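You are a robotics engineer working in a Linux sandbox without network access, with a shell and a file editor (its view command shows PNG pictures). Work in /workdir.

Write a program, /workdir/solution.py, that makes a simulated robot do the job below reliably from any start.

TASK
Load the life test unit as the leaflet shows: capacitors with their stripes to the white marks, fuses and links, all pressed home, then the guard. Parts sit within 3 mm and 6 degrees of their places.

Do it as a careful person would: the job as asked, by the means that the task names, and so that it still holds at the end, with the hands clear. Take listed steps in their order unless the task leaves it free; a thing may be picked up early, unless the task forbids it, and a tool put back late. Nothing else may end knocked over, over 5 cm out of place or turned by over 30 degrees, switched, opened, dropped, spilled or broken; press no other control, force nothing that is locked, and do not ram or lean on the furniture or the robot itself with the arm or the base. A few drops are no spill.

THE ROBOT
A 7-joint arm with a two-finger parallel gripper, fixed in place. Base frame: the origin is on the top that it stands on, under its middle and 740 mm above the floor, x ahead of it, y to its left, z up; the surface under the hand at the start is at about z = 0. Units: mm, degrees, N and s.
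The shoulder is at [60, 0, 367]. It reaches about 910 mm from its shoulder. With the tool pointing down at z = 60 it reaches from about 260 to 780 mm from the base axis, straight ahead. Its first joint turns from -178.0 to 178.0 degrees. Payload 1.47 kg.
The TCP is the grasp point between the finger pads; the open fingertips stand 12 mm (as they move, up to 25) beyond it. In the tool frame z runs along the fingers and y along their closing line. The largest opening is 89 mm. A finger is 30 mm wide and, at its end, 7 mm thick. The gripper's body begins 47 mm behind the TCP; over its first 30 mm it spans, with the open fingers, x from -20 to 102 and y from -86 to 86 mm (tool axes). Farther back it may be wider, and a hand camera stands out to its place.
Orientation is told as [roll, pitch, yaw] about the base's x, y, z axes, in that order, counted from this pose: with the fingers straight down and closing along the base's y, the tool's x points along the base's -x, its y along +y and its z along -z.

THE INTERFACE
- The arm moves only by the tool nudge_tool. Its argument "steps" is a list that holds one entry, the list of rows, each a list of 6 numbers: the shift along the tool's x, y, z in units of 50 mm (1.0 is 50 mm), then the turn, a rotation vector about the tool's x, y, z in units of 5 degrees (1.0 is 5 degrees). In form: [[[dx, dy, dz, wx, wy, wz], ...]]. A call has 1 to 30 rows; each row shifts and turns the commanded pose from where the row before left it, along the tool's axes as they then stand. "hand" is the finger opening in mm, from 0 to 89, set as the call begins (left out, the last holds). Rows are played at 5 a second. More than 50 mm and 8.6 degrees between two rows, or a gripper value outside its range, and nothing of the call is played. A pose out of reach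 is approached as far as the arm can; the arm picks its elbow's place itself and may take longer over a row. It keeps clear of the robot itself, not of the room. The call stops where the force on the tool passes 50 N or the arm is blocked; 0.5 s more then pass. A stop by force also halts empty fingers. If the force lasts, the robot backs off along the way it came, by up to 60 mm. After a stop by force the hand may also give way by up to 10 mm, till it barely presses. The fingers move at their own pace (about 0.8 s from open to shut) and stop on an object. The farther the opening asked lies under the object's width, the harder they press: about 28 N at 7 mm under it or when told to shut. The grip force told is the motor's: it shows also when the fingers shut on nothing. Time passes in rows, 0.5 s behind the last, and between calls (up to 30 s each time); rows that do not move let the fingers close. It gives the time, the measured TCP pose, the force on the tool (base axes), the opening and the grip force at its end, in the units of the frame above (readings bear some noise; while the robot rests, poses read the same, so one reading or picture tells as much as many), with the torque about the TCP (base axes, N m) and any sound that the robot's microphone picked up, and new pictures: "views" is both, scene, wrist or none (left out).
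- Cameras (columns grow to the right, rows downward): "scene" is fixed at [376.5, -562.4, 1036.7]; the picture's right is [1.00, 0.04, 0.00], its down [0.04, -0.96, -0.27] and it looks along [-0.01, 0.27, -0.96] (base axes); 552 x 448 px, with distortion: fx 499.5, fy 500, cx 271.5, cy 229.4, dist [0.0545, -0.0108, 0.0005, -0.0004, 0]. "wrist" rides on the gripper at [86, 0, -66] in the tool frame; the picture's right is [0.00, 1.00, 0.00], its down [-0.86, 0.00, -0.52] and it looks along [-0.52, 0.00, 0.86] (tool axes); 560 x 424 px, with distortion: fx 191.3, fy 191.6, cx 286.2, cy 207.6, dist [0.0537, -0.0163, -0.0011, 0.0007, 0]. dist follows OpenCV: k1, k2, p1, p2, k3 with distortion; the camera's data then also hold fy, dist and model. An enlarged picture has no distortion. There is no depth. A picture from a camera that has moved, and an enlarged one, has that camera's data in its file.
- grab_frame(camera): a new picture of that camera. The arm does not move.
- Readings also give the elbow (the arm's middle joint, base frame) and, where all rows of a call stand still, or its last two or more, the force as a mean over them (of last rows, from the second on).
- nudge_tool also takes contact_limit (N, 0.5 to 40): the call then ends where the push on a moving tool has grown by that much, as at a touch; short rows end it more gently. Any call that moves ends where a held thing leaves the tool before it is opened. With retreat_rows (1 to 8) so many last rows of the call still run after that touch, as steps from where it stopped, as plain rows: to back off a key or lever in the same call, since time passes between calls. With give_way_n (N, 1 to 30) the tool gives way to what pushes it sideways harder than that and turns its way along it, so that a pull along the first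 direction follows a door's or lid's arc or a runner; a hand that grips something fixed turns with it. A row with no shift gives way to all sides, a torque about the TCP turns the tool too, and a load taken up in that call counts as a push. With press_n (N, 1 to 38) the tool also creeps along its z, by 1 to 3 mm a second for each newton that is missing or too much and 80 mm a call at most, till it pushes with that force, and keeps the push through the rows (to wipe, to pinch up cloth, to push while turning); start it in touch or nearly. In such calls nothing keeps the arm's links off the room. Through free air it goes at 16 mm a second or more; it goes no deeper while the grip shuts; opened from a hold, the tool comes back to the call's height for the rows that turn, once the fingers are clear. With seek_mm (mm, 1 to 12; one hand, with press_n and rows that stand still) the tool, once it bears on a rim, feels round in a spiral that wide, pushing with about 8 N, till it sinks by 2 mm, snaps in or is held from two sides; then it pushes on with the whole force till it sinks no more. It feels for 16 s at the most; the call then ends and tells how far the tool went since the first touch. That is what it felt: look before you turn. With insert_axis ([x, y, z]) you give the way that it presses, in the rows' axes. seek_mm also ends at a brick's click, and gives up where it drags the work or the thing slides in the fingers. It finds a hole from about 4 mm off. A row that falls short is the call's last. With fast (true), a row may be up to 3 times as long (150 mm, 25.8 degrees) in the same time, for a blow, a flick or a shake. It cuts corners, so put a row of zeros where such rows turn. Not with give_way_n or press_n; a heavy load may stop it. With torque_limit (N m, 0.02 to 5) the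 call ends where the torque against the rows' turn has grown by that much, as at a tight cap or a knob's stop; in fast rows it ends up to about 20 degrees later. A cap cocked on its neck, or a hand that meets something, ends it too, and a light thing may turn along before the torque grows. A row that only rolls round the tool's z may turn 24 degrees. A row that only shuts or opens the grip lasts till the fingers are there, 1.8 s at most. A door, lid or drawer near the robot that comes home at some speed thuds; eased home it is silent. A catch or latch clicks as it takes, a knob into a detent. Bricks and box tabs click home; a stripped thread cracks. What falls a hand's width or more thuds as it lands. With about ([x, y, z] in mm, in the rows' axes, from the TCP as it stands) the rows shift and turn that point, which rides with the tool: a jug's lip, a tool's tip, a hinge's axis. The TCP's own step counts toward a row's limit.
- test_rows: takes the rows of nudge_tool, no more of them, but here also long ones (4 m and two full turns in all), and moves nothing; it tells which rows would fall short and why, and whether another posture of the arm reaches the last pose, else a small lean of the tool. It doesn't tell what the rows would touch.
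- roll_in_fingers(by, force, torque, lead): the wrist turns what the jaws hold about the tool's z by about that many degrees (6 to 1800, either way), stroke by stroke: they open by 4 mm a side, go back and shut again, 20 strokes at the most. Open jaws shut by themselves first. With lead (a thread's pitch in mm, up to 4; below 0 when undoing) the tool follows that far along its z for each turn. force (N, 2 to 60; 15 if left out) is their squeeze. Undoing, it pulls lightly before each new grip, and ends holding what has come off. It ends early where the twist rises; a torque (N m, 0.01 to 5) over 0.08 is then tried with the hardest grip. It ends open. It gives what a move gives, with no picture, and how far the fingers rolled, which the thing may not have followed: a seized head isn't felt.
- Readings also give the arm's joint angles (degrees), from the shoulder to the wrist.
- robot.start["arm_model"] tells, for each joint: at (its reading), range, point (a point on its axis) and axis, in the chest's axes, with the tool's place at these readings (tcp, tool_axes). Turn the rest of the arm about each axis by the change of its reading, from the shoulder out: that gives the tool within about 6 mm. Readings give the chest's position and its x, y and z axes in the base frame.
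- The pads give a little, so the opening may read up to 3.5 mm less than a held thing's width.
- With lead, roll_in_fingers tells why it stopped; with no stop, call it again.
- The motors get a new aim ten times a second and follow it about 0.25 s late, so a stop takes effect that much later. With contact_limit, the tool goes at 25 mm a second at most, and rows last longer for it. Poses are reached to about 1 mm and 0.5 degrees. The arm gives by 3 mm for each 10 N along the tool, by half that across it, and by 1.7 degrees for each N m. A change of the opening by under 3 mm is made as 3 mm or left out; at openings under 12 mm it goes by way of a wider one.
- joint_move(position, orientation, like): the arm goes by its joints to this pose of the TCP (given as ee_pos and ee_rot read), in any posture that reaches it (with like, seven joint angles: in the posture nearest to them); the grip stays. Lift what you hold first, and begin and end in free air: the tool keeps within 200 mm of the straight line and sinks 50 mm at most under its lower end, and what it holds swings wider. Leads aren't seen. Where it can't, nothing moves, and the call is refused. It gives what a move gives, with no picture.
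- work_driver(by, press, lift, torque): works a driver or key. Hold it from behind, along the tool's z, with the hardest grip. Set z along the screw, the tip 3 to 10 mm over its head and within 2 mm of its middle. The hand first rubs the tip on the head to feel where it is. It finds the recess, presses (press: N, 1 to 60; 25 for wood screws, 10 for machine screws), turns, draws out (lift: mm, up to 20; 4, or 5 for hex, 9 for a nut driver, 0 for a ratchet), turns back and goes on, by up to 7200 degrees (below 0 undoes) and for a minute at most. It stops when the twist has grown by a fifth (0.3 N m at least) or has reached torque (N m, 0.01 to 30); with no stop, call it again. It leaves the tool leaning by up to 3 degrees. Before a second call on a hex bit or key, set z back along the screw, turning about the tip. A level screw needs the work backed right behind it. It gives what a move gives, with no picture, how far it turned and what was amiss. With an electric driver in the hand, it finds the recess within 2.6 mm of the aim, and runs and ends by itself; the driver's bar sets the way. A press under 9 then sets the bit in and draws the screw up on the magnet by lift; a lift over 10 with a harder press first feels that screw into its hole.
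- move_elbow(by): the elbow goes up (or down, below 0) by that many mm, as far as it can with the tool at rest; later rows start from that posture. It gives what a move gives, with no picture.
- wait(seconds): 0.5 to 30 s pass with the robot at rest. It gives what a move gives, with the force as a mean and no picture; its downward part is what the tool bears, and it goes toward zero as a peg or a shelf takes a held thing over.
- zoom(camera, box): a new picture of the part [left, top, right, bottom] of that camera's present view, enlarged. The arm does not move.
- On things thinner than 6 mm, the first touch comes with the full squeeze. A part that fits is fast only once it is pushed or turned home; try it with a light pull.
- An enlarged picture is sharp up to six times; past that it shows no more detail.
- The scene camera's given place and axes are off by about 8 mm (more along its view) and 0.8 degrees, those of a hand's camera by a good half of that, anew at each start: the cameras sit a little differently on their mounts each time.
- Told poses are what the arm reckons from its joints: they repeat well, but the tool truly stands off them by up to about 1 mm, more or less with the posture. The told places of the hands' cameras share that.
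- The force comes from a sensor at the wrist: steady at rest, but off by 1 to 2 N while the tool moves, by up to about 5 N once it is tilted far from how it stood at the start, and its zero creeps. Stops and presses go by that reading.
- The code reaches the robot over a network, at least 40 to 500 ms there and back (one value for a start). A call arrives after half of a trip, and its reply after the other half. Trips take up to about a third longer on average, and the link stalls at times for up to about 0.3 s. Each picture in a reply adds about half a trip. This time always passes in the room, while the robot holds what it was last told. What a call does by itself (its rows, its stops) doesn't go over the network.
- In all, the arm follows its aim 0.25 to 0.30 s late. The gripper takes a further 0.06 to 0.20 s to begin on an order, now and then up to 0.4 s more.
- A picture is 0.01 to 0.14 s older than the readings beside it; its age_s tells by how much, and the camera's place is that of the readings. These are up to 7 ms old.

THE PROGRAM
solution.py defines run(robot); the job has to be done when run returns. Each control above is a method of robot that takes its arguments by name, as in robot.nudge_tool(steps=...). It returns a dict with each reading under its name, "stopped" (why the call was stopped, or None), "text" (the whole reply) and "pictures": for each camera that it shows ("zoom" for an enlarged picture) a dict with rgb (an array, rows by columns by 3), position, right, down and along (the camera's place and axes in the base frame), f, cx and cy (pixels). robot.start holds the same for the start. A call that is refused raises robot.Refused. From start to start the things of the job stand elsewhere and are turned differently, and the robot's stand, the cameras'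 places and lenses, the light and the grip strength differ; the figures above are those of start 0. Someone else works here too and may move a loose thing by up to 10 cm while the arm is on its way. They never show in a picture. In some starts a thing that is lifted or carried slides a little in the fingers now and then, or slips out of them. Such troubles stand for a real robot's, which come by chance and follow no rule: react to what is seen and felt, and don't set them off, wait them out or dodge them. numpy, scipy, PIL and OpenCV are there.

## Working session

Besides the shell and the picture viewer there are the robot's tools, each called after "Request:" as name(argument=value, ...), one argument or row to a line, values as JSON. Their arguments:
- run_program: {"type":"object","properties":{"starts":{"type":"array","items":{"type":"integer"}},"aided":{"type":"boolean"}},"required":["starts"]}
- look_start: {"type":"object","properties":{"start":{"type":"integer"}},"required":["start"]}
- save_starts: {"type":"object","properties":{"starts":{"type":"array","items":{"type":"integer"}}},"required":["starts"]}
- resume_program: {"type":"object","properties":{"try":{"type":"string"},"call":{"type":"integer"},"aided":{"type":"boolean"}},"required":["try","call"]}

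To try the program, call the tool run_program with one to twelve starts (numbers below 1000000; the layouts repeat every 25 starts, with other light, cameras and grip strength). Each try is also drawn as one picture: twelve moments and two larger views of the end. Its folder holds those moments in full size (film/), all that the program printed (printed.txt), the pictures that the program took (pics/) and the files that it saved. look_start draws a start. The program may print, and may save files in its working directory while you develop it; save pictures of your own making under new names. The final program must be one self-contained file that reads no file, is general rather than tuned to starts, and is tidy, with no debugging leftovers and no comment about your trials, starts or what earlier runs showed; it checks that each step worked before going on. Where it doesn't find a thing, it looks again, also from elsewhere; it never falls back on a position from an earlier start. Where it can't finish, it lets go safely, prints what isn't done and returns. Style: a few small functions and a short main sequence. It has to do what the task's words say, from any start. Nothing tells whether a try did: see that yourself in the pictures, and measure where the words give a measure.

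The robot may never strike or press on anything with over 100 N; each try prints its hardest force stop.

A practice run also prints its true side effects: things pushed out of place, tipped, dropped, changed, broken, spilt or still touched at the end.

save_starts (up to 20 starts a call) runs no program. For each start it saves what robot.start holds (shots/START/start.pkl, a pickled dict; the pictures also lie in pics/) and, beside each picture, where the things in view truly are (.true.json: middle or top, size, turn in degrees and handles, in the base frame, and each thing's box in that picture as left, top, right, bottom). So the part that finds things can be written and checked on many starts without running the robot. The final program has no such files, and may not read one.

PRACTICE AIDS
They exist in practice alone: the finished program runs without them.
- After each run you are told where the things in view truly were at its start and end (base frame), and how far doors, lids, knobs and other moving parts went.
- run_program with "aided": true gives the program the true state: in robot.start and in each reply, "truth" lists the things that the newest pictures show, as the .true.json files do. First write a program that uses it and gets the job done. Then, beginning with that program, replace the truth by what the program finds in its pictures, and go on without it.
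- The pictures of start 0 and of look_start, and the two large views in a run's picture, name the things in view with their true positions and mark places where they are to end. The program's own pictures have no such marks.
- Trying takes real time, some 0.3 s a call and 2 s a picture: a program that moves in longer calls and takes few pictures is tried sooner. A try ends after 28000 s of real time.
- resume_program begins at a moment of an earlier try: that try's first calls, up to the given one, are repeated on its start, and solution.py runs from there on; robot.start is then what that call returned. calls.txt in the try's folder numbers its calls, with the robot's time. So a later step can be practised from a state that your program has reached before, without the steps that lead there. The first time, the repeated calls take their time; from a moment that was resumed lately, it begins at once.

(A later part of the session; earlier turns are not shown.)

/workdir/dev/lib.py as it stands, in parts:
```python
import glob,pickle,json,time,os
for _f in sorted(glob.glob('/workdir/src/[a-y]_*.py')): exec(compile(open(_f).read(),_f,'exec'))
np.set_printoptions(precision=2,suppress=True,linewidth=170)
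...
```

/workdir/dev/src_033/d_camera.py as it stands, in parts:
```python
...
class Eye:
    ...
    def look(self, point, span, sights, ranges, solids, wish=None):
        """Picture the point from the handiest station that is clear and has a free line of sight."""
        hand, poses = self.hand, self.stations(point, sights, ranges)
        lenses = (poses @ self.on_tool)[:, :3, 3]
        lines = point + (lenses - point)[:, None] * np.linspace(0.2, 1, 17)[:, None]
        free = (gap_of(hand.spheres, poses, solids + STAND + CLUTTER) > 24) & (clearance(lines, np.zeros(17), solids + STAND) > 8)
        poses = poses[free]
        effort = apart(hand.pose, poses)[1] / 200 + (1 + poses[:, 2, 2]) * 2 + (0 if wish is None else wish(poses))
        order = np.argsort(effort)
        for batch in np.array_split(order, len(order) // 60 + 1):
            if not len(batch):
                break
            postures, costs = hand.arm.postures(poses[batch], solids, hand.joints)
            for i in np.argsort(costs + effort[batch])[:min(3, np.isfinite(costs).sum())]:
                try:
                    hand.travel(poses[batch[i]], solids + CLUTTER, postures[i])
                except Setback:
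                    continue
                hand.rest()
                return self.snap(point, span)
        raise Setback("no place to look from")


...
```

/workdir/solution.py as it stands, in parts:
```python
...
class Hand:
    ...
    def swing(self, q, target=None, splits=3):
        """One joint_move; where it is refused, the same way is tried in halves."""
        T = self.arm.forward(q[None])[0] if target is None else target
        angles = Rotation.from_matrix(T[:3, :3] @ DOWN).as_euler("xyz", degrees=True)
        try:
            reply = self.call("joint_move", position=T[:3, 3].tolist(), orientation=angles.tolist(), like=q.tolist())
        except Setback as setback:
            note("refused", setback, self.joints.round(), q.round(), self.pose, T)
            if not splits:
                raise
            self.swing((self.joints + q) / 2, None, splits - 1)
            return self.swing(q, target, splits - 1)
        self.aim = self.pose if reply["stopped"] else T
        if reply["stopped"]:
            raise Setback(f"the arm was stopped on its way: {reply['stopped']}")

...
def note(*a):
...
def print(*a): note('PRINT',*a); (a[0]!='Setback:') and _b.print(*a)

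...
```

```bash
cd /workdir; cat src/j_job.py src/h_bench.py
```

```text
# ---------------------------------------------------------------- deciding the next move

def free_of(kind, goals, solids, gap):
    """Those goals at and over which the part keeps this gap from the solids."""
    points = np.vstack([apply(solid.pose, grid(*(np.linspace(-h, h, max(5, int(h / 9))) for h in solid.half)))
                        for solid in part_solids(kind, np.eye(4))])
    for rise in (0, HOVER):
        goals = goals[clearance(apply(shift(z=rise) @ goals, points), np.zeros(len(points)), solids) > gap]
    return goals


def socket_goals(unit, socket):
    """A capacitor goes to its seat in the grip; a fuse or link, either way round, only with the ends of its pins."""
    home = seat(unit, socket)
    if socket.kind.family == "capacitor":
        return Goals(home[None], np.zeros(1), 16)
    return Goals(home @ shift(z=socket.kind.pin_length - LEAD_IN) @ turn("z", [0, 180]), np.zeros(2), 60)


def ring_goals(bench, part):
    """Upright on a free ring, where the hand can then take the capacitor from above."""
    solids = bench.obstacles(part)
    rings = np.array([bench.kit @ shift(x, y, RING_TOP + part.kind.size[2] / 2) for x, y, _ in RINGS])
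    rings = free_of(part.kind, rings, solids[len(RINGS):], 4)
    tools = rings @ shift(z=part.kind.size[2] / 2) @ pose(DOWN)
    costs = bench.hand.arm.postures(tools, solids, bench.hand.joints)[1] / 2 + strain(tools) if len(rings) else np.zeros(0)
    rings, costs = rings[np.isfinite(costs)], costs[np.isfinite(costs)]
    return Goals((rings[:, None] @ turn("z", np.arange(0, 360, 30))).reshape(-1, 4, 4), np.repeat(costs, 12), 60)


def free_places(bench, part):
    """Poses on the board, with their costs, in which the hand can take the lying part at a slant from its top end."""
    kind, solids = part.kind, bench.obstacles(part)
    x, y, yaw = grid(np.arange(-315, 316, 30), np.arange(-130, 131, 26), np.arange(0, 360, 30)).T
    places = bench.kit @ flat(x, y, yaw, BOARD_TOP + kind.size[1] / 2)
    places = free_of(kind, places @ turn("x", 90), solids, 16)
    tools = [places @ turn("x", -45) @ turn("z", 90) @ pose(DOWN) @ shift(z=-22) @ turn("z", roll) for roll in (0, 180)]
    gaps = [hand_gaps(shift(z=8) @ tool, np.full(len(tool), kind.size[0]), 14, solids, False) for tool in tools]
    far = norm(places[:, :3, 3] - part.place)
    costs = strain(tools[0]) + 4 * ramp(gaps[0], 8, 0) + 4 * ramp(gaps[1], 8, 0) + far / 400 + 3 * (far < 45)
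    best = np.argsort(costs + 0.5 * RANDOM.random(len(costs)))[:24]
    return places[best], costs[best]


def on_board(bench, kind, poses):
    lowest = apply(poses, shape_of(kind).edges[:, :3])[..., 2].min(-1)
    return shift(z=bench.kit[2, 3] + BOARD_TOP - lowest) @ poses


def lying_goals(bench, part):
    """Lying on a free place with any side up; a part that stands on its head may also be tipped past its balance there."""
    kind, (places, costs) = part.kind, free_places(bench, part)
    rolls = turn("z", np.arange(0, 360, 15) - levelling(kind, part.pose) if kind.family == "capacitor" else [0, 180])
    if part.pose[2, 2] < -0.8:
        places, costs = np.concatenate([places, places @ turn("x", 35)]), np.r_[costs, costs + 2]
    return Goals(on_board(bench, kind, (places[:, None] @ rolls).reshape(-1, 4, 4)), np.repeat(costs, len(rolls)), 60)


def shifted_goals(bench, part):
    """On a free place, but with the same side up as now."""
    places, costs = free_places(bench, part)
    bearings = [np.degrees(np.arctan2(T[..., 1, 2], T[..., 0, 2])) for T in (places, part.pose)]
    poses = flat(places[:, 0, 3], places[:, 1, 3], bearings[0] - bearings[1]) @ pose(part.pose[:3, :3])
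    return Goals(on_board(bench, part.kind, poses), costs, 60)


def guard_rest_goals(bench, guard):
    """Elsewhere on the board; being hollow, the guard may stand over empty holders."""
    board, *holders = kit_solids(bench.kit)
    x, y, yaw = grid(np.arange(-280, 281, 20), np.arange(-105, 106, 15), np.arange(0, 360, 90)).T
    places = bench.kit @ flat(x, y, yaw, BOARD_TOP + GUARD_DROP)
    length, width, _ = part_solids(GUARD, np.eye(4))[1].half
    rim = np.vstack([grid(np.linspace(-length, length, 25), [-width, width], [-GUARD_DROP]),
                     grid([-length, length], np.linspace(-width, width, 15), [-GUARD_DROP])])
    rims, far = apply(places, rim), norm(places[:, :3, 3] - guard.place)
    good = (far > 90) & (distance(board, rims).max(1) < 5) & (clearance(rims, np.zeros(len(rim)), holders) > 8)
    places = free_of(GUARD, places[good], bench.obstacles(guard)[len(holders):], 10)
    return Goals(places, norm(places[:, :3, 3] - guard.place) / 200, 25)


def cheapest(worker, parts, goals_for, grips_for=firm_grips):
    """The part with the cheapest move to its goals, and that move; None if there is none."""
    bench, moves = worker.bench, []
    for part in parts:
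        goals = goals_for(bench, part)
        if len(goals.pose):
            moves.append((part, plan_move(worker.hand, grips_for(part), part.pose, goals, bench.floor(), bench.obstacles(part), worker.misses)))
    return min(((part, move) for part, move in moves if move), key=lambda pair: pair[1].cost, default=None)


def clearing_move(worker, parts):
    """A move that takes one of these parts to a free place."""
    if parts and parts[0].kind is GUARD:
        return cheapest(worker, parts, guard_rest_goals)
    choice = cheapest(worker, parts, lying_goals)
    if choice and choice[1].cost < 11:
        return choice
    pinch = cheapest(worker, parts, shifted_goals, pinches)
    return min(filter(None, (choice, pinch)), key=lambda pair: pair[1].cost, default=None)


def neighbours(bench, parts):
    """The other loose things close to these parts, nearest first."""
    def gap(other):
        return min(distance(solid, part.place) for solid in part_solids(other.kind, other.pose) for part in parts if part is not other)

    return sorted((other for other in bench.parts if parts != [other] and gap(other) < 70), key=gap)


def blockers(bench, socket):
    """The loose parts that lie in or over this socket."""
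    body = part_solids(socket.kind, seat(bench.unit, socket))[0]
    shaft = Solid(shift(z=20) @ body.pose, body.half + [0, 0, 20], body.round)
    return [part for part in bench.parts if distance(shaft, apply(part.pose, shape_of(part.kind).skin[:, :3])).min() < 3]


def next_move(worker, socket, detours):
    """The part to move next, its move, and whether that ends in the socket.

    A roundabout way is taken only where the straighter ones are hard, and less readily after each detour.
    """
    bench = worker.bench
    parts = blockers(bench, socket)[:1] or bench.loose(socket.kind)
    if not parts:
        raise Setback(f"no {name_of(socket.kind)} is to be found")
    ways = [(2, clearing_move, parts)] + [(4, clearing_move, [other]) for other in neighbours(bench, parts)]
    if parts[0].kind is socket.kind:
        by_ring = [(1, cheapest, parts, ring_goals)] if socket.kind.family == "capacitor" else []
        ways = [(0, cheapest, parts, lambda *_: socket_goals(bench.unit, socket))] + by_ring + ways
    best, least = None, np.inf
    for rank, plan, *arguments in ways:
        surcharge = 2 * rank * (1 + detours)
        choice = least > 9 + surcharge and plan(worker, *arguments)
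        if choice and choice[1].cost + surcharge < least:
            best, least = (*choice, rank == 0), choice[1].cost + surcharge
    if not best:
        raise Setback(f"there is no way to take the {name_of(parts[0].kind)}")
    return best


# ---------------------------------------------------------------- the job

def stands_in(part, home, most_high):
    """Whether the part stands in its socket, a capacitor with its stripe to the mark, at most so high over its seat."""
    off = untwist(inverse(home @ turn("z", [0] if part.kind.family == "capacitor" else [0, 180])) @ part.pose)
    return bool(((norm(off[:, :2]) < 3) & (off[:, 2] < most_high) & (np.abs(off[:, 5]) < 7) & (norm(off[:, 3:5]) < 9)).any())


def advance(worker, socket, detours):
    """Make the next move towards filling this socket; returns the part if it now stands in there."""
    bench = worker.bench
    part, move, last = next_move(worker, socket, detours)
    note("MOVE", socket, part.kind, part.place, last, move.firm, move.cost, lean_of(part.pose @ move.grip), lean_of(move.goal @ move.grip), (move.goal @ move.grip)[2, 0], move.goal, move.width, move.opening)
    try:
        if last:
            before = bench.unit
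            if bench.find_unit() > 4:
                raise Setback("the unit has been moved")
            worker.plug(part, move._replace(goal=bench.unit @ inverse(before) @ move.goal), socket)
            return part
        worker.set_down(part, move)
    except Moved:
        pass
    bench.remeasure(part)
    return None


def fill(worker, socket):
    """Bring a part into this socket, by way of a ring or a free place where needed, and press it home."""
    bench = worker.bench
    part = next((part for part in bench.loose(socket.kind) if stands_in(part, seat(bench.unit, socket), 10)), None)
    for detours in range(10):
        part = part or advance(worker, socket, detours)
        for _ in range(2 if part else 0):
            if worker.press(part, socket) and stands_in(part, seat(bench.unit, socket), 3.5):
                bench.parts.remove(part)
                bench.filled.append(socket)
                return
            bench.find_unit()
            bench.remeasure(part)
            if not stands_in(part, seat(bench.unit, socket), 10):
                break
        part = None
    raise Setback(f"the {name_of(socket.kind)} would not go home")


def cover(worker):
    bench = worker.bench
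    if not bench.loose(GUARD):
        raise Setback("the guard is not to be found")
    guard = bench.loose(GUARD)[0]
    bench.remeasure(guard)
    bench.find_unit()
    goals = guard_seats(bench.unit)
    if np.less(apart(goals, guard.pose), [[2.5], [3]]).all(0).any():
        return
    choice = cheapest(worker, [guard], lambda *_: Goals(goals, np.zeros(2), 25))
    if not choice:
        raise Setback("there is no way to take the guard")
    worker.cover(*choice)


def set_up(worker):
    hand, bench = worker.hand, worker.bench
    hand.line(shift(z=max(0, 380 - hand.pose[2, 3])) @ hand.pose, 40)
    bench.glance()
    bench.calibrate()
    bench.take_stock()


def look_elsewhere(worker):
    """Swing the arm to another place, so that the scene camera sees what it has hidden."""
    target = turn("z", RANDOM.uniform(-70, 70)) @ pose(DOWN, (400, 0, 420))
    worker.hand.travel(target, [block(np.eye(4), 0, 0, 4000, 4000, -200, 300)])


def recover(worker):
    worker.back_off()
    with suppress(Setback):
        worker.bench.find_unit()
    worker.bench.take_stock()


def persist(worker, step, *arguments, tries=12):
    """Try a step till it works, looking everything over after each setback."""
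    for _ in range(tries):
        try:
            step(worker, *arguments)
            return True
        except TROUBLES as trouble:
            print("Setback:", trouble)
            note("SETBACK", trouble, "" if isinstance(trouble, Setback) else _tb.format_exc())
        try:
            (look_elsewhere if step is set_up else recover)(worker)
        except TROUBLES as trouble:
            print("Setback:", trouble)
            note("SETBACK in recovery", trouble, "" if isinstance(trouble, Setback) else _tb.format_exc())
        if time.monotonic() > worker.deadline:
            break
    return False


def run(robot):
    hand = Hand(robot)
    worker = Worker(Bench(hand, Eye(hand)))
    done = (persist(worker, set_up) and all(persist(worker, fill, socket) for socket in SOCKETS)
            and persist(worker, cover))
    with suppress(Setback):
        hand.line(shift(z=80) @ hand.pose, contact_limit=10)
    undone = [name_of(socket.kind) for socket in SOCKETS if socket not in worker.bench.filled] + ["guard"]
    print("The unit is loaded and its guard is on." if done else "Not fitted: " + ", ".join(undone))
# ---------------------------------------------------------------- what is where

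class Part:
    def __init__(self, kind, T):
        self.kind, self.pose = kind, T

    @property
    def place(self):
        return self.pose[:3, 3]


class Bench:
    """The robot's picture of the bench, and the looks that keep it true."""

    def __init__(self, hand, eye):
        self.hand, self.eye = hand, eye
        self.unit = self.kit = self.leaflet = None
        self.level = 0.0
        self.parts, self.filled, self.views, self.rejected = [], [], [], []

    def floor(self):
        return [block(self.kit, 0, 0, 4000, 4000, -200, 0)] + kit_solids(self.kit)[:1]

    def fitted_solids(self):
        return [part_solids(socket.kind, seat(self.unit, socket))[0] for socket in self.filled]

    def obstacles(self, *left_out):
        return (kit_solids(self.kit)[1:] + unit_solids(self.unit) + self.fitted_solids() + leaflet_solids(self.leaflet) + STAND
                + [solid for part in self.parts if part not in left_out for solid in part_solids(part.kind, part.pose)])

    def solids(self, *left_out):
        return self.floor() + self.obstacles(*left_out)

    def glance(self):
        """Rough places of the unit, the board and the leaflet from the scene camera."""
        view = self.eye.scene()
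        score, unit = search_unit(view, flat(*view.at_height(view.centre, 0)[:2], 0), 450)
        if score < 0.3:
            raise Setback("the unit is not in the scene picture")
        self.unit, self.kit = unit, search_kit([view], unit)[1]
        self.leaflet = search_leaflet([view], self.kit)[1] @ shift(y=-25)

    def calibrate(self):
        views, seen = [], []

        def fresh(tools):
            return -np.minimum(np.min([apart(T, tools)[1] for T in seen], 0), 75) / 25 if seen else 0

        for sights in [[sight(0, 0)]] + [[sight(28, bearing + d) for d in (-25, 0, 25)] for bearing in range(0, 360, 90)]:
            with suppress(Setback):
                views.append(self.eye.look(apply(self.unit, [(0, -10, 35)])[0], 215, sights, [240, 280], self.solids(), fresh))
                seen.append(self.hand.pose)
        self.eye.mount, self.unit, self.eye.gains = calibrate(views, self.unit)
        self.level = np.clip(self.unit[2, 3], -1.5, 1.5)

    def find_unit(self):
        """Look at the unit anew; tells how far it has shifted."""
        before = self.unit
        landmarks = [mark for socket in SOCKETS for mark in socket_landmarks(socket)[socket in self.filled:]]
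        for _ in range(3):
            view = self.eye.look(apply(self.unit, [(0, -10, 35)])[0], 240, sights_round(0, 12), [250, 300], self.solids())
            score, rough = search_unit(view, self.unit, 110, np.arange(-30, 31, 5))
            far, angle = apart(self.unit, rough)
            note("find_unit", score, far, angle)
            if far > 2 or angle > 1.2:
                self.unit = rough
            if score > 0.3 and far < 25:
                self.unit = align([view], self.unit, landmarks, (3, 1.5), 1)
                return apart(before, self.unit)[0]
        raise Setback("the unit is not where it was")

    def survey(self, leans=(0, 15, 30), aside=0):
        """Picture the whole board and the table round it."""
        self.views, self.rejected = [], []
        for x, y in [(-280, -85), (-280, 150), (0, 150), (0, -85), (280, -85), (280, 150)]:
            with suppress(Setback):
                point = apply(self.kit, [(x + aside, y, 15)])[0]
                self.views.append(self.eye.look(point, 380, sights_round(*leans), [330, 400], self.solids()))
        if len(self.views) < 3:
            raise Setback("the board can't be looked over")
        guess = flat(*self.kit[:2, 3], heading(self.kit), self.level)
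        self.kit = align(self.views, search_kit(self.views, guess, 110, np.arange(-12, 13, 3))[1], holder_landmarks(), (5, 2.5))
        self.leaflet = search_leaflet(self.views, self.kit)[1]

    def measure(self, kind, place, radius=16):
        """Look at a part from several sides till its pose is sure."""
        views, used = [], []

        def fresh(tools):
            sights = place - (tools @ self.eye.on_tool)[:, :3, 3]
            return 25 * np.maximum(sights / norm(sights)[:, None] @ np.transpose(used) - 0.72, 0).max(1) if used else 0

        while len(views) < 5:
            views.append(self.eye.look(place, 50 + 2 * radius, sights_round(0, 15, 32, 45), [190, 240], self.solids(), fresh))
            used.append((place - views[-1].pose[:3, 3]) / norm(place - views[-1].pose[:3, 3]))
            if len(views) < 2:
                continue
            fit = fit_part(views, kind, place, radius)
            lowest = apply(fit.pose, shape_of(kind).skin[:, :3])[:, 2].min()
            good = (fit.support > 0.7) & (fit.colour.max() > 0.35) & (lowest > (45 if kind is GUARD else -4.5))
            note("measure", kind, fit, views)
            if good.sum() >= 2 and kind is GUARD:
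                rests = self.level + GUARD_DROP + np.array([0, BOARD_TOP, PCB_TOP])
                z = next((rest for rest in rests if abs(rest - fit.pose[2, 3]) < 4), fit.pose[2, 3])
                return flat(*fit.pose[:2, 3], heading(fit.pose), z)
            if good.sum() >= 2 and (fit.margin > 230 or len(views) > 3):
                return fit.pose
            if not good.any() and (len(views) > 2 or fit.colour.max() < 0.2 or lowest < -7):
                break
        raise Setback(f"no {name_of(kind)} is there")

    def remeasure(self, part):
        self.parts.remove(part)
        part.pose = self.measure(part.kind, part.place)
        self.parts.append(part)

    def loose(self, kind):
        return [part for part in self.parts if part.kind is kind]

    def lacking(self, kind):
        """How many parts of this kind are neither fitted nor known."""
        wanted = 1 if kind is GUARD else sum(socket.kind is kind and socket not in self.filled for socket in SOCKETS)
        return wanted - len(self.loose(kind))

    def spots(self, kind, on_unit=False):
        """The places in the last survey that look like a part of this kind, likeliest first."""
        if on_unit and kind is GUARD:
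            return guard_seats(self.unit)[:1, :3, 3]
        fixed = unit_solids(self.unit)[7:12] if on_unit else unit_solids(self.unit)[:7] + kit_solids(self.kit)[1:] * (kind is LINK)
        others = fixed + self.fitted_solids() + leaflet_solids(self.leaflet) + STAND
        others += [part_solids(part.kind, part.pose)[0] for part in self.parts if part.kind is not kind]
        places = spot_parts(self.views, kind, self.kit, 72 if kind is GUARD else 50 if on_unit else 19, others)
        return places[distance(unit_solids(self.unit)[0], places) < 25] if on_unit else places

    def find(self, kind, on_unit=False):
        """Measure the likeliest places till no part of this kind is lacking."""
        if self.lacking(kind) <= 0:
            return
        for place in self.spots(kind, on_unit)[:self.lacking(kind) + len(self.loose(kind)) + 3]:
            taken = [part.place for part in self.parts if part.kind is not GUARD] + [p for k, p in self.rejected if k is kind]
            if self.lacking(kind) <= 0 or any(norm((place - p)[:2]) < 14 for p in taken):
                continue
            self.rejected.append((kind, place))
            with suppress(Setback):
                T = self.measure(kind, place)
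                known = [part.place for part in self.parts] + [solid.pose[:3, 3] for solid in self.fitted_solids()]
                if all(norm(T[:3, 3] - p) > 8 for p in known):
                    self.parts.append(Part(kind, T))

    def take_stock(self):
        """Look the bench over, forget the parts that have left their places and find all that are lacking."""
        for leans, aside in [((0, 15, 30), 0), ((15, 30), 70), ((30, 40), -70)]:
            self.survey(leans, aside)
            for kind in KINDS:
                places = self.spots(kind)[:12, :2] if self.loose(kind) else []
                self.parts = [part for part in self.parts if part.kind is not kind or (norm(places - part.place[:2]) < 11).any()]
            for on_unit in (False, True):
                for kind in KINDS:
                    self.find(kind, on_unit)
            note("stock", [(name_of(kind), self.lacking(kind)) for kind in KINDS if self.lacking(kind)])
            if not any(self.lacking(kind) > 0 for kind in KINDS):
                return
```

```bash
cd /workdir; cat > dev/final.py <<'EOF'
import ast, glob, re, builtins
text=''.join(open(f).read() for f in sorted(glob.glob('/workdir/src/[a-y]_*.py')))
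lines=[l for l in text.split('\n') if not re.match(r'\s*note\(',l)]
text='\n'.join(lines).replace("except Setback as setback:\n            if not splits","except Setback:\n            if not splits")
tree=ast.parse(text)
assert 'note(' not in text and '_tb' not in text
# unused names
defs=set(); uses=set(); attrs=set()
for n in ast.walk(tree):
    if isinstance(n,(ast.FunctionDef,ast.ClassDef)): defs.add(n.name)
    if isinstance(n,ast.Name) and isinstance(n.ctx,ast.Load): uses.add(n.id)
    if isinstance(n,ast.Attribute) and isinstance(n.ctx,ast.Load): uses.add(n.attr)
    if isinstance(n,ast.Attribute) and isinstance(n.ctx,ast.Store): attrs.add(n.attr)
    if isinstance(n,(ast.Import,ast.ImportFrom)): defs|={(a.asname or a.name) for a in n.names}
for n in tree.body:
    if isinstance(n,ast.Assign):
        for t in n.targets: defs|={x.id for x in ast.walk(t) if isinstance(x,ast.Name)}
print('unused top/defs:',sorted(d for d in defs-uses if not d.startswith('__')), 'unused attrs:',sorted(attrs-uses))
allstore={n.id for n in ast.walk(tree) if isinstance(n,ast.Name) and isinstance(n.ctx,ast.Store)}|{a.arg for n in ast.walk(tree) if isinstance(n,ast.arguments) for a in n.args+n.kwonlyargs+[x for x in (n.vararg,n.kwarg) if x]}|{n.name for n in ast.walk(tree) if isinstance(n,ast.ExceptHandler)}
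print('undefined:',sorted({n.id for n in ast.walk(tree) if isinstance(n,ast.Name) and isinstance(n.ctx,ast.Load)}-defs-allstore-set(dir(builtins))))
for f in ast.walk(tree):
    if isinstance(f,ast.FunctionDef):
        st={n.id for n in ast.walk(f) if isinstance(n,ast.Name) and isinstance(n.ctx,ast.Store)}|{a.arg for a in f.args.args}|{n.name for n in ast.walk(f) if isinstance(n,ast.ExceptHandler) and n.name}
        ld={n.id for n in ast.walk(f) if isinstance(n,ast.Name) and isinstance(n.ctx,ast.Load)}
        u=st-ld-{'_','self'}
        if u: print('unused local in',f.name,u)
open('/workdir/solution.py','w').write(text.rstrip('\n')+'\n')
print(len(lines),'lines; longest',max(map(len,lines)))
EOF
python dev/final.py; python -c "
import solution; print('ok')"; cat src/d_camera.py src/e_bench.py
```

```text
unused top/defs: ['ROOM'] unused attrs: []
undefined: []
1970 lines; longest 144
ok
# ---------------------------------------------------------------- cameras

class View:
    """A picture with its camera; `mount` corrects the told place and `gains` the colour cast."""

    def __init__(self, picture, mount=np.eye(4), gains=1.0):
        axes = np.c_[picture["right"], picture["down"], picture["along"]]
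        self.told = pose(Rotation.from_matrix(axes).as_matrix(), picture["position"])
        self.pose = self.told @ mount
        self.rgb = (picture["rgb"] * np.float32(gains)).astype(np.float32)
        self.f, self.centre = picture["f"], np.array([picture["cx"], picture["cy"]])
        self.bend = picture.get("dist", (0.0, 0.0))[:2]
        self.size = np.array(self.rgb.shape[1::-1])

    def depth(self, points):
        return (points - self.pose[:3, 3]) @ self.pose[:3, 2]

    def project(self, points):
        q = (np.asarray(points, float) - self.pose[:3, 3]) @ self.pose[:3, :3]
        u = q[..., :2] / np.maximum(q[..., 2:], 1.0)
        r2 = np.minimum((u * u).sum(-1, keepdims=True), 3.0)
        return u * (1 + self.bend[0] * r2 + self.bend[1] * r2 * r2) * self.f + self.centre

    def at_height(self, pixel, z):
        ray = self.pose[:3, :3] @ np.append((pixel - self.centre) / self.f, 1)
        return self.pose[:3, 3] + ray * (z - self.pose[2, 3]) / ray[2]

    def shows(self, pixels, border=0):
        return ((pixels >= border) & (pixels <= self.size - 1 - border)).all(-1)

    def plan(self, frame, half, scale, image=None):
        """The picture laid out flat on the frame's x-y plane, with columns along x and rows along y."""
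        x, y = (np.arange(-round(h * scale), round(h * scale) + 1) / scale for h in half)
        points = frame[:3, 3] + x[None, :, None] * frame[:3, 0] + y[:, None, None] * frame[:3, 1]
        return sample(self.rgb if image is None else image, self.project(points))


def sample(image, pixels):
    """The image's values at these pixels; zero outside it."""
    count = pixels.size // 2
    places = np.zeros((count // 1000 + 1, 1000, 2), np.float32)
    places.reshape(-1, 2)[:count] = np.clip(pixels.reshape(-1, 2), -9, 9999)
    values = cv2.remap(image, places, None, cv2.INTER_LINEAR)
    return values.reshape((-1,) + image.shape[2:])[:count].reshape(pixels.shape[:-1] + image.shape[2:])


def blur(image, sigma):
    return cv2.GaussianBlur(np.asarray(image, np.float32), (0, 0), float(sigma))


def tints(rgb):
    """Redness and blueness against green, free of the brightness, and the brightness itself."""
    logs = np.log(rgb + 8)
    return logs[..., 0] - logs[..., 1], logs[..., 2] - logs[..., 1], rgb.max(-1)


def shade(rgb, name):
    """How much each pixel, from 0 to 1, has the colour of this material."""
    red, blue, light = tints(rgb)
    rules = {"pcb": lambda: ramp(red, -0.15, -0.35) * ramp(blue, 0.0, -0.12),
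             "wood": lambda: ramp(red - blue, 0.2, 0.35) * ramp(red, 0.45, 0.3) * ramp(blue, -0.9, -0.7) * ramp(red, -0.1, 0),
             "table": lambda: ramp(blue - red, 0.25, 0.5) * ramp(blue, 0.05, 0.2),
             "white": lambda: ramp(np.abs(red - blue), 0.3, 0.15) * ramp(np.abs(red), 0.25, 0.12) * ramp(light, 70, 110),
             "metal": lambda: ramp(np.abs(red - blue), 0.3, 0.12) * ramp(np.abs(red), 0.25, 0.12),
             "gold": lambda: ramp(blue, -0.35, -0.5) * ramp(red, 0.45, 0.33),
             "blue": lambda: (ramp(blue - red, 0, 0.3) * ramp(blue, 0, 0.12) + ramp(blue - red, 0.7, 1.2)) / 2,
             "brown": lambda: ramp(red, 0.19, 0.27) * ramp(red, 0.75, 0.6) * ramp(blue, -0.6, -0.45) * ramp(light, 220, 170),
             "yellow": lambda: ramp(blue, -0.36, -0.55) * ramp(red, 0.38, 0.28),
             "orange": lambda: ramp(red, 0.24, 0.36) * ramp(red, 0.9, 0.75) * ramp(light / 500 - blue, 0.62, 0.76),
             "red": lambda: ramp(red, 0.25, 0.6) * ramp(blue + 0.45 * red, -0.05, 0.1)}
    return rules[name]() * ramp(light, 15, 30)


class Eye:
    """Takes pictures and knows where the hand must stand for them."""

    def __init__(self, hand):
        self.hand, self.mount, self.gains = hand, np.eye(4), 1.0
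        self.lens = View(hand.robot.start["pictures"]["wrist"])
        self.on_tool = inverse(hand.pose) @ self.lens.told

    def scene(self):
        return View(self.hand.call("grab_frame", camera="scene")["pictures"]["scene"])

    def snap(self, point, span):
        """An enlarged wrist picture that shows about `span` mm round the point."""
        self.lens.pose = self.hand.pose @ self.on_tool @ self.mount
        height = np.clip(span * self.lens.f / max(self.lens.depth(point), 30), self.lens.size[1] / 6, self.lens.size[1] / 1.25)
        half = self.lens.size / self.lens.size[1] * height / 2
        middle = np.clip(self.lens.project(point), half, self.lens.size - half)
        box = np.r_[middle - half, middle + half].tolist()
        return View(self.hand.call("zoom", camera="wrist", box=box)["pictures"]["zoom"], self.mount, self.gains)

    def tool_at(self, view):
        """The tool's pose when the picture was taken."""
        return view.told @ inverse(self.on_tool)

    def stations(self, point, sights, ranges, lifts=(8, 20)):
        """Tool poses that show the point along each line of sight, clear above the fingers, at any roll."""
        poses = []
        for sight in sights:
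            side = np.cross(sight, [1, 0.01, 0])
            frame = pose(np.c_[side / norm(side), np.cross(sight, side) / norm(side), sight], point)
            for roll, far, lift in grid(np.arange(0, 360, 30), ranges, lifts):
                poses.append(frame @ shift(z=-far) @ turn("z", roll) @ turn("x", -lift) @ inverse(self.on_tool))
        return np.array(poses)

    def look(self, point, span, sights, ranges, solids, wish=None):
        """Picture the point from the handiest station that is clear and has a free line of sight."""
        hand, poses = self.hand, self.stations(point, sights, ranges)
        lenses = (poses @ self.on_tool)[:, :3, 3]
        lines = point + (lenses - point)[:, None] * np.linspace(0.2, 1, 17)[:, None]
        free = (gap_of(hand.spheres, poses, solids + STAND + CLUTTER) > 24) & (clearance(lines, np.zeros(17), solids + STAND) > 8)
        poses = poses[free]
        effort = apart(hand.pose, poses)[1] / 200 + (1 + poses[:, 2, 2]) * 2 + (0 if wish is None else wish(poses))
        order = np.argsort(effort)
        for batch in np.array_split(order, len(order) // 60 + 1):
            if not len(batch):
                break
            postures, costs = hand.arm.postures(poses[batch], solids, hand.joints)
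            for i in np.argsort(costs + effort[batch])[:min(3, np.isfinite(costs).sum())]:
                try:
                    hand.travel(poses[batch[i]], solids + CLUTTER, postures[i])
                except Setback:
                    continue
                hand.rest()
                return self.snap(point, span)
        raise Setback("no place to look from")


def sight(lean, bearing):
    """A line of sight that looks down, `lean` degrees off the vertical, towards the bearing."""
    return (turn("z", bearing) @ turn("y", -lean))[:3, :3] @ -UP


def sights_round(*leans, step=45):
    return [sight(lean, bearing) for lean in leans for bearing in (range(0, 360, step) if lean else [0])]


# ---------------------------------------------------------------- finding the unit, the board and the leaflet

def drawing(half, scale, shapes):
    """A template from (x, y, length, width, value) rectangles; a width of 0 makes a disc."""
    x, y = np.meshgrid(*(np.arange(-round(h * scale), round(h * scale) + 1) / scale for h in half))
    image = np.zeros(x.shape, np.float32)
    for cx, cy, length, width, value in shapes:
        inset = (np.minimum(length / 2 - np.abs(x - cx), width / 2 - np.abs(y - cy)) if width
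                 else length / 2 - np.hypot(x - cx, y - cy))
        image += (value - image) * np.clip(inset * scale + 0.5, 0, 1)
    return image


def peak(scores):
    """The best score and its place, in pixels from the middle."""
    row, column = np.unravel_index(scores.argmax(), scores.shape)
    place = np.array([column, row], float)
    if 0 < row < scores.shape[0] - 1 and 0 < column < scores.shape[1] - 1:
        for axis, (a, b, c) in enumerate([scores[row, column - 1:column + 2], scores[row - 1:row + 2, column]]):
            place[axis] += (a - c) / (2 * min(a - 2 * b + c, -1e-9))
    return scores.max(), place - (np.array(scores.shape[::-1]) - 1) / 2


def mosaic(views, images, frame, half, scale):
    """The mean of the views' images, laid out flat on the frame."""
    cover = sum(view.plan(frame, half, scale, np.ones(image.shape, np.float32)) for view, image in zip(views, images))
    return sum(view.plan(frame, half, scale, image) for view, image in zip(views, images)) / np.maximum(cover, 1)


def search_plan(views, layers, half, scale, guess, radius, yaws):
    """Where on the bench the (material, height, shapes) layers fit best; returns a score up to 1 and the frame."""
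    smooth = [blur(view.rgb, max(0.5, 0.4 * view.f / max(view.depth(guess[:3, 3]), 200) / scale)) for view in views]
    prepared = [([shade(rgb, name) for rgb in smooth], z, drawing(half, scale, shapes)) for name, z, shapes in layers]
    full = sum(np.maximum(template, 0).sum() for _, _, template in prepared)
    best = (-np.inf, guess)
    for yaw in yaws:
        frame = guess @ turn("z", yaw)
        scores = sum(cv2.matchTemplate(mosaic(views, masks, frame @ shift(z=z), np.add(half, radius), scale),
                                       template, cv2.TM_CCORR) for masks, z, template in prepared)
        score, place = peak(scores / full)
        if score > best[0]:
            best = (score, frame @ shift(*place / scale))
    return best


def search_unit(view, guess, radius, yaws=np.arange(0, 360, 6)):
    pcb = [(0, 0, 270, 240, -1), (0, 0, 228, 198, 1)] + [(s.x, s.y, 37, 18, -1) for s in SOCKETS[6:]]
    layers = [("pcb", PCB_TOP, pcb)] + [(s.kind.colour, s.z, [(s.x, s.y, 36, 17, 10)]) for s in SOCKETS[6:9]]
    _, frame = search_plan([view], layers, (135, 120), 0.2, guess, radius, yaws)
    return search_plan([view], layers, (135, 120), 0.7, frame, 12, np.arange(-5, 5.1, 1))


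def search_kit(views, guess, radius=220, yaws=np.arange(0, 360, 3)):
    outline = [(0, 0, 760, 380, -1), (0, 0, 700, 320, 1), (0, 0, 330, 320, 0.3), (243, 85, 200, 130, 0)]
    holders = [(x, y, d, 0, 6) for x, y, d in RINGS] + [(*slot, 6) for slot in SLOTS]
    layers = [("wood", BOARD_TOP, outline), ("table", 0, [(0, 0, 760, 380, 1), (0, 0, 700, 320, -1)]),
              ("white", 22, holders)]
    _, frame = search_plan(views, layers, (380, 190), 0.15, guess, radius, yaws)
    return search_plan(views, layers, (380, 190), 0.5, frame, 15, np.arange(-3, 3.1, 0.5))


Landmark = namedtuple("Landmark", "point half shapes channels")
GREY, BLUENESS, PALENESS = (0.33, 0.33, 0.33), (0, 0, 1), (-1, 0, 1)


def socket_landmarks(socket):
    """The socket's holes, and the white mark if it has one."""
    kind, x, y, z = socket
    if kind.family == "capacitor":
        holes = [shape for dy in (-5, 5) for shape in [(0, dy, 4.4, 0, 1), (0, dy, 2.6, 0, -1)]]
        return [Landmark((x, y, z), (4, 9), holes, GREY),
                Landmark((x, y - kind.size[0] / 2 - 3.2, COLLAR_TOP), (8, 3.5), [(0, 0, 10.6, 3.2, 1)], GREY)]
    if kind.family == "fuse":
        return [Landmark((x, y, z), (16, 5), [(dx, 0, 10.9, 3.7, 1) for dx in (-8, 8)], PALENESS)]
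    holes = [shape for dx in (-9.5, 9.5) for shape in [(dx, 0, 6.8, 0, 1), (dx, 0, 5, 0, 0)]]
    return [Landmark((x, y, z), (15, 5), holes, BLUENESS)]


def holder_landmarks():
    return ([Landmark((x, y, RING_TOP), (11.5, 11.5), [(0, 0, d, 0, 1), (0, 0, 16, 0, 0)], BLUENESS) for x, y, d in RINGS]
            + [Landmark((x, y, SLOT_TOP), (16, b / 2 - 1), [(0, 0, a, b, 1), (0, 0, 26, b - 10, 0)], BLUENESS)
               for x, y, a, b in SLOTS])


def spot(view, frame, landmarks, radius, scale=5):
    """The landmarks that show within `radius` of their places, and their pixels."""
    points, pixels = [], []
    for point, half, shapes, channels in landmarks:
        patch = frame @ shift(*point)
        if not view.shows(view.project(apply(patch, grid([-half[0], half[0]], [-half[1], half[1]], [0]))), 3).all():
            continue
        grey = view.plan(patch, np.add(half, radius), scale) @ np.float32(channels)
        score, place = peak(cv2.matchTemplate(grey, blur(drawing(half, scale, shapes), 0.3 * scale), cv2.TM_CCOEFF_NORMED))
        if score > 0.62 and np.abs(place).max() < radius * scale - 1:
            points.append(point)
            pixels.append(view.project(apply(patch, [(*place / scale, 0)])[0]))
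    return np.reshape(points, (-1, 3)), np.reshape(pixels, (-1, 2))


def align(views, frame, landmarks, radii, least=4):
    """Move a frame on the bench till its landmarks fall on what the views show."""
    for radius in radii:
        found = [(view, *spot(view, frame, landmarks, radius)) for view in views]
        points = np.concatenate([p for _, p, _ in found])
        if len(points) < least:
            raise Setback("too few landmarks are in sight")
        seen = np.array([view.at_height(u, p[2]) for view, ps, us in found for p, u in zip(ps, us)])
        fit = least_squares(lambda v: np.r_[(apply(frame @ flat(*v), points) - seen)[:, :2].ravel(), 0.2 * v[2]],
                            np.zeros(3), loss="soft_l1", f_scale=0.3)
        frame = frame @ flat(*fit.x)
    if (norm(fit.fun[:-1].reshape(-1, 2)) < 1.2).sum() < least:
        raise Setback("the landmarks do not agree")
    return frame


def calibrate(views, unit):
    """From several views of the unit: the wrist camera's true seat on the hand, and the unit's frame."""
    landmarks = [mark for socket in SOCKETS for mark in socket_landmarks(socket)]
    frames = [search_unit(view, unit, 40, np.arange(-6, 7, 3))[1] for view in views]
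    state = np.zeros(12)

    def unpack(v):
        return twist(v[:6]), unit @ twist(v[6:])

    def errors(v):
        mount, frame = unpack(v)
        rows = [v * [0.08, 0.08, 0.08, 0.4, 0.4, 0.4, 0, 0, 1, 1, 1, 0]]
        for view, (points, pixels) in zip(views, found):
            view.pose = view.told @ mount
            rows.append((view.project(apply(frame, points)) - pixels).ravel())
        return np.concatenate(rows)

    for radius in (4, 2.5, 1.5):
        found = [spot(view, frame, landmarks, radius) for view, frame in zip(views, frames)]
        state = least_squares(errors, state, loss="soft_l1", f_scale=0.5).x
        misfit = np.abs(errors(state)[12:])
        frames = [unpack(state)[1]] * len(views)
    if sum(len(points) >= 6 for points, _ in found) < 3 or np.median(misfit) > 0.8:
        raise Setback("the wrist camera could not be calibrated on the unit")
    marks = apply(frames[0], [socket_landmarks(socket)[1].point for socket in SOCKETS[:6]])
    white = np.concatenate([sample(view.rgb, view.project(marks)) for view in views])
    white = white[white.min(1) > 60]
    return *unpack(state), np.median(white[:, 1:2] / white, 0)


def search_leaflet(views, kit):
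    """The leaflet stands behind the board; its pale sheet is matched in its own leaning plane."""
    width, height = LEAFLET_SIZE
    masks = [2 * shade(blur(view.rgb, 1.5), "white") - shade(view.rgb, "table") for view in views]
    rim = np.linspace(-1, 1, 15)
    edge = np.array([(width / 2 * s, 0, 0, 0, 0, 1) for s in np.r_[rim, rim]]
                    + [(width / 2 * side, 0, height * 0.3 * (1 + s), -side, 0, 0) for s in rim for side in (-1, 1)])

    def scores(states, band):
        sheets = kit @ flat(*states.T) @ turn("x", -LEAFLET_LEAN)
        inner, outer = (apply(sheets, edge[:, :3] + sign * band * edge[:, 3:]) for sign in (1, -1))
        total = 0
        for view, mask in zip(views, masks):
            a, b = view.project(inner), view.project(outer)
            total = total + ((sample(mask, a) - sample(mask, b)) * (view.shows(a) & view.shows(b))).mean(1)
        return total / len(views)

    states = grid(np.arange(-260, 261, 14), np.arange(170, 361, 7), np.arange(-24, 25, 3))
    for band, spread in ((9, 0), (6, 4), (4, 2), (3, 1)):
        states = states + RANDOM.normal(size=states.shape) * [1.5, 1, 0.3] * spread
        score = scores(states, band)
        states = np.repeat(states[np.argsort(-score)[:15]], 40, 0)
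    return score.max(), kit @ flat(*states[0])


def silhouettes(view, solids, margin=0.0):
    """An image that is 1 where these solids stand in the view."""
    image = np.zeros(view.rgb.shape[:2], np.float32)
    for solid in solids:
        corners = np.vstack([circle(1, z) for z in (-1, 1)]) if solid.round else grid(*[np.linspace(-1, 1, 7)] * 3)
        points = apply(solid.pose, corners * (solid.half + margin))
        points = points[view.depth(points) > 30]
        if len(points) > 3:
            cv2.fillConvexPoly(image, cv2.convexHull(view.project(points).round().astype(np.int32)), 1.0)
    return image


def part_mask(view, kind, kit):
    """The pixels of this kind's colour; off the board a blue one has to be bluer than the table, and not in shade."""
    smooth = blur(view.rgb, 0.8)
    mask = shade(smooth, kind.colour)
    if kind is not BLUE:
        return mask
    board, (red, blue, light) = silhouettes(view, kit_solids(kit)[:1], -2), tints(smooth)
    table = (mask > 0.4) * (1 - board)
    usual_tint, usual_light = (blur(image * table, 25) / (blur(table, 25) + 1e-3) for image in (blue - red, light))
    return np.where(board > 0, ramp(mask, 0.2, 0.6), ramp(blue - red - usual_tint, 0.08, 0.3) * ramp(light - usual_light, -60, -30))


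def spot_parts(views, kind, kit, height, others):
    """Places near the board that look like a part of this kind, best first; `others` are left out."""
    frame, half, scale = kit @ shift(0, 40, height), (520, 300), 0.5
    size = {"capacitor": kind.size[0] + 2, "guard": 26}.get(kind.family, 22)
    core, rim = drawing((40, 40), scale, [(0, 0, size, 0, 1)]), drawing((40, 40), scale, [(0, 0, 78, 0, 1), (0, 0, 56, 0, 0)])
    total = cover = best = 0
    for view in views:
        shown = 1 - silhouettes(view, others, 1.5)
        mask, seen = (view.plan(frame, half, scale, image) for image in (part_mask(view, kind, kit) * shown, shown))
        inner, outer, known, round_known = (cv2.filter2D(image, -1, kernel / kernel.sum(), borderType=cv2.BORDER_CONSTANT)
                                            for image in (mask, seen) for kernel in (core, rim))
        score = inner - outer / np.maximum(round_known, 0.3) * known
        if kind is LINK:
            gold = blur(view.plan(frame, half, scale, shade(view.rgb, "gold") * shown), 2)
            score *= 0.6 + 0.6 * ramp(cv2.dilate(gold, np.ones((21, 21))), 0.02, 0.12)
        total, cover, best = total + score, cover + known, np.maximum(best, score)
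    scores = blur((total / np.maximum(cover, 1) + best) / 2, 1)
    rows, columns = np.nonzero((scores == cv2.dilate(scores, np.ones((13, 13)))) & (scores > 0.08))
    places = apply(frame, np.c_[columns / scale - half[0], rows / scale - half[1], 0 * rows])
    scores = scores[rows, columns] * (1 - 0.6 * ramp(distance(kit_solids(kit)[0], places * [1, 1, 0]), 30, 60))
    return places[np.argsort(-scores)]
```

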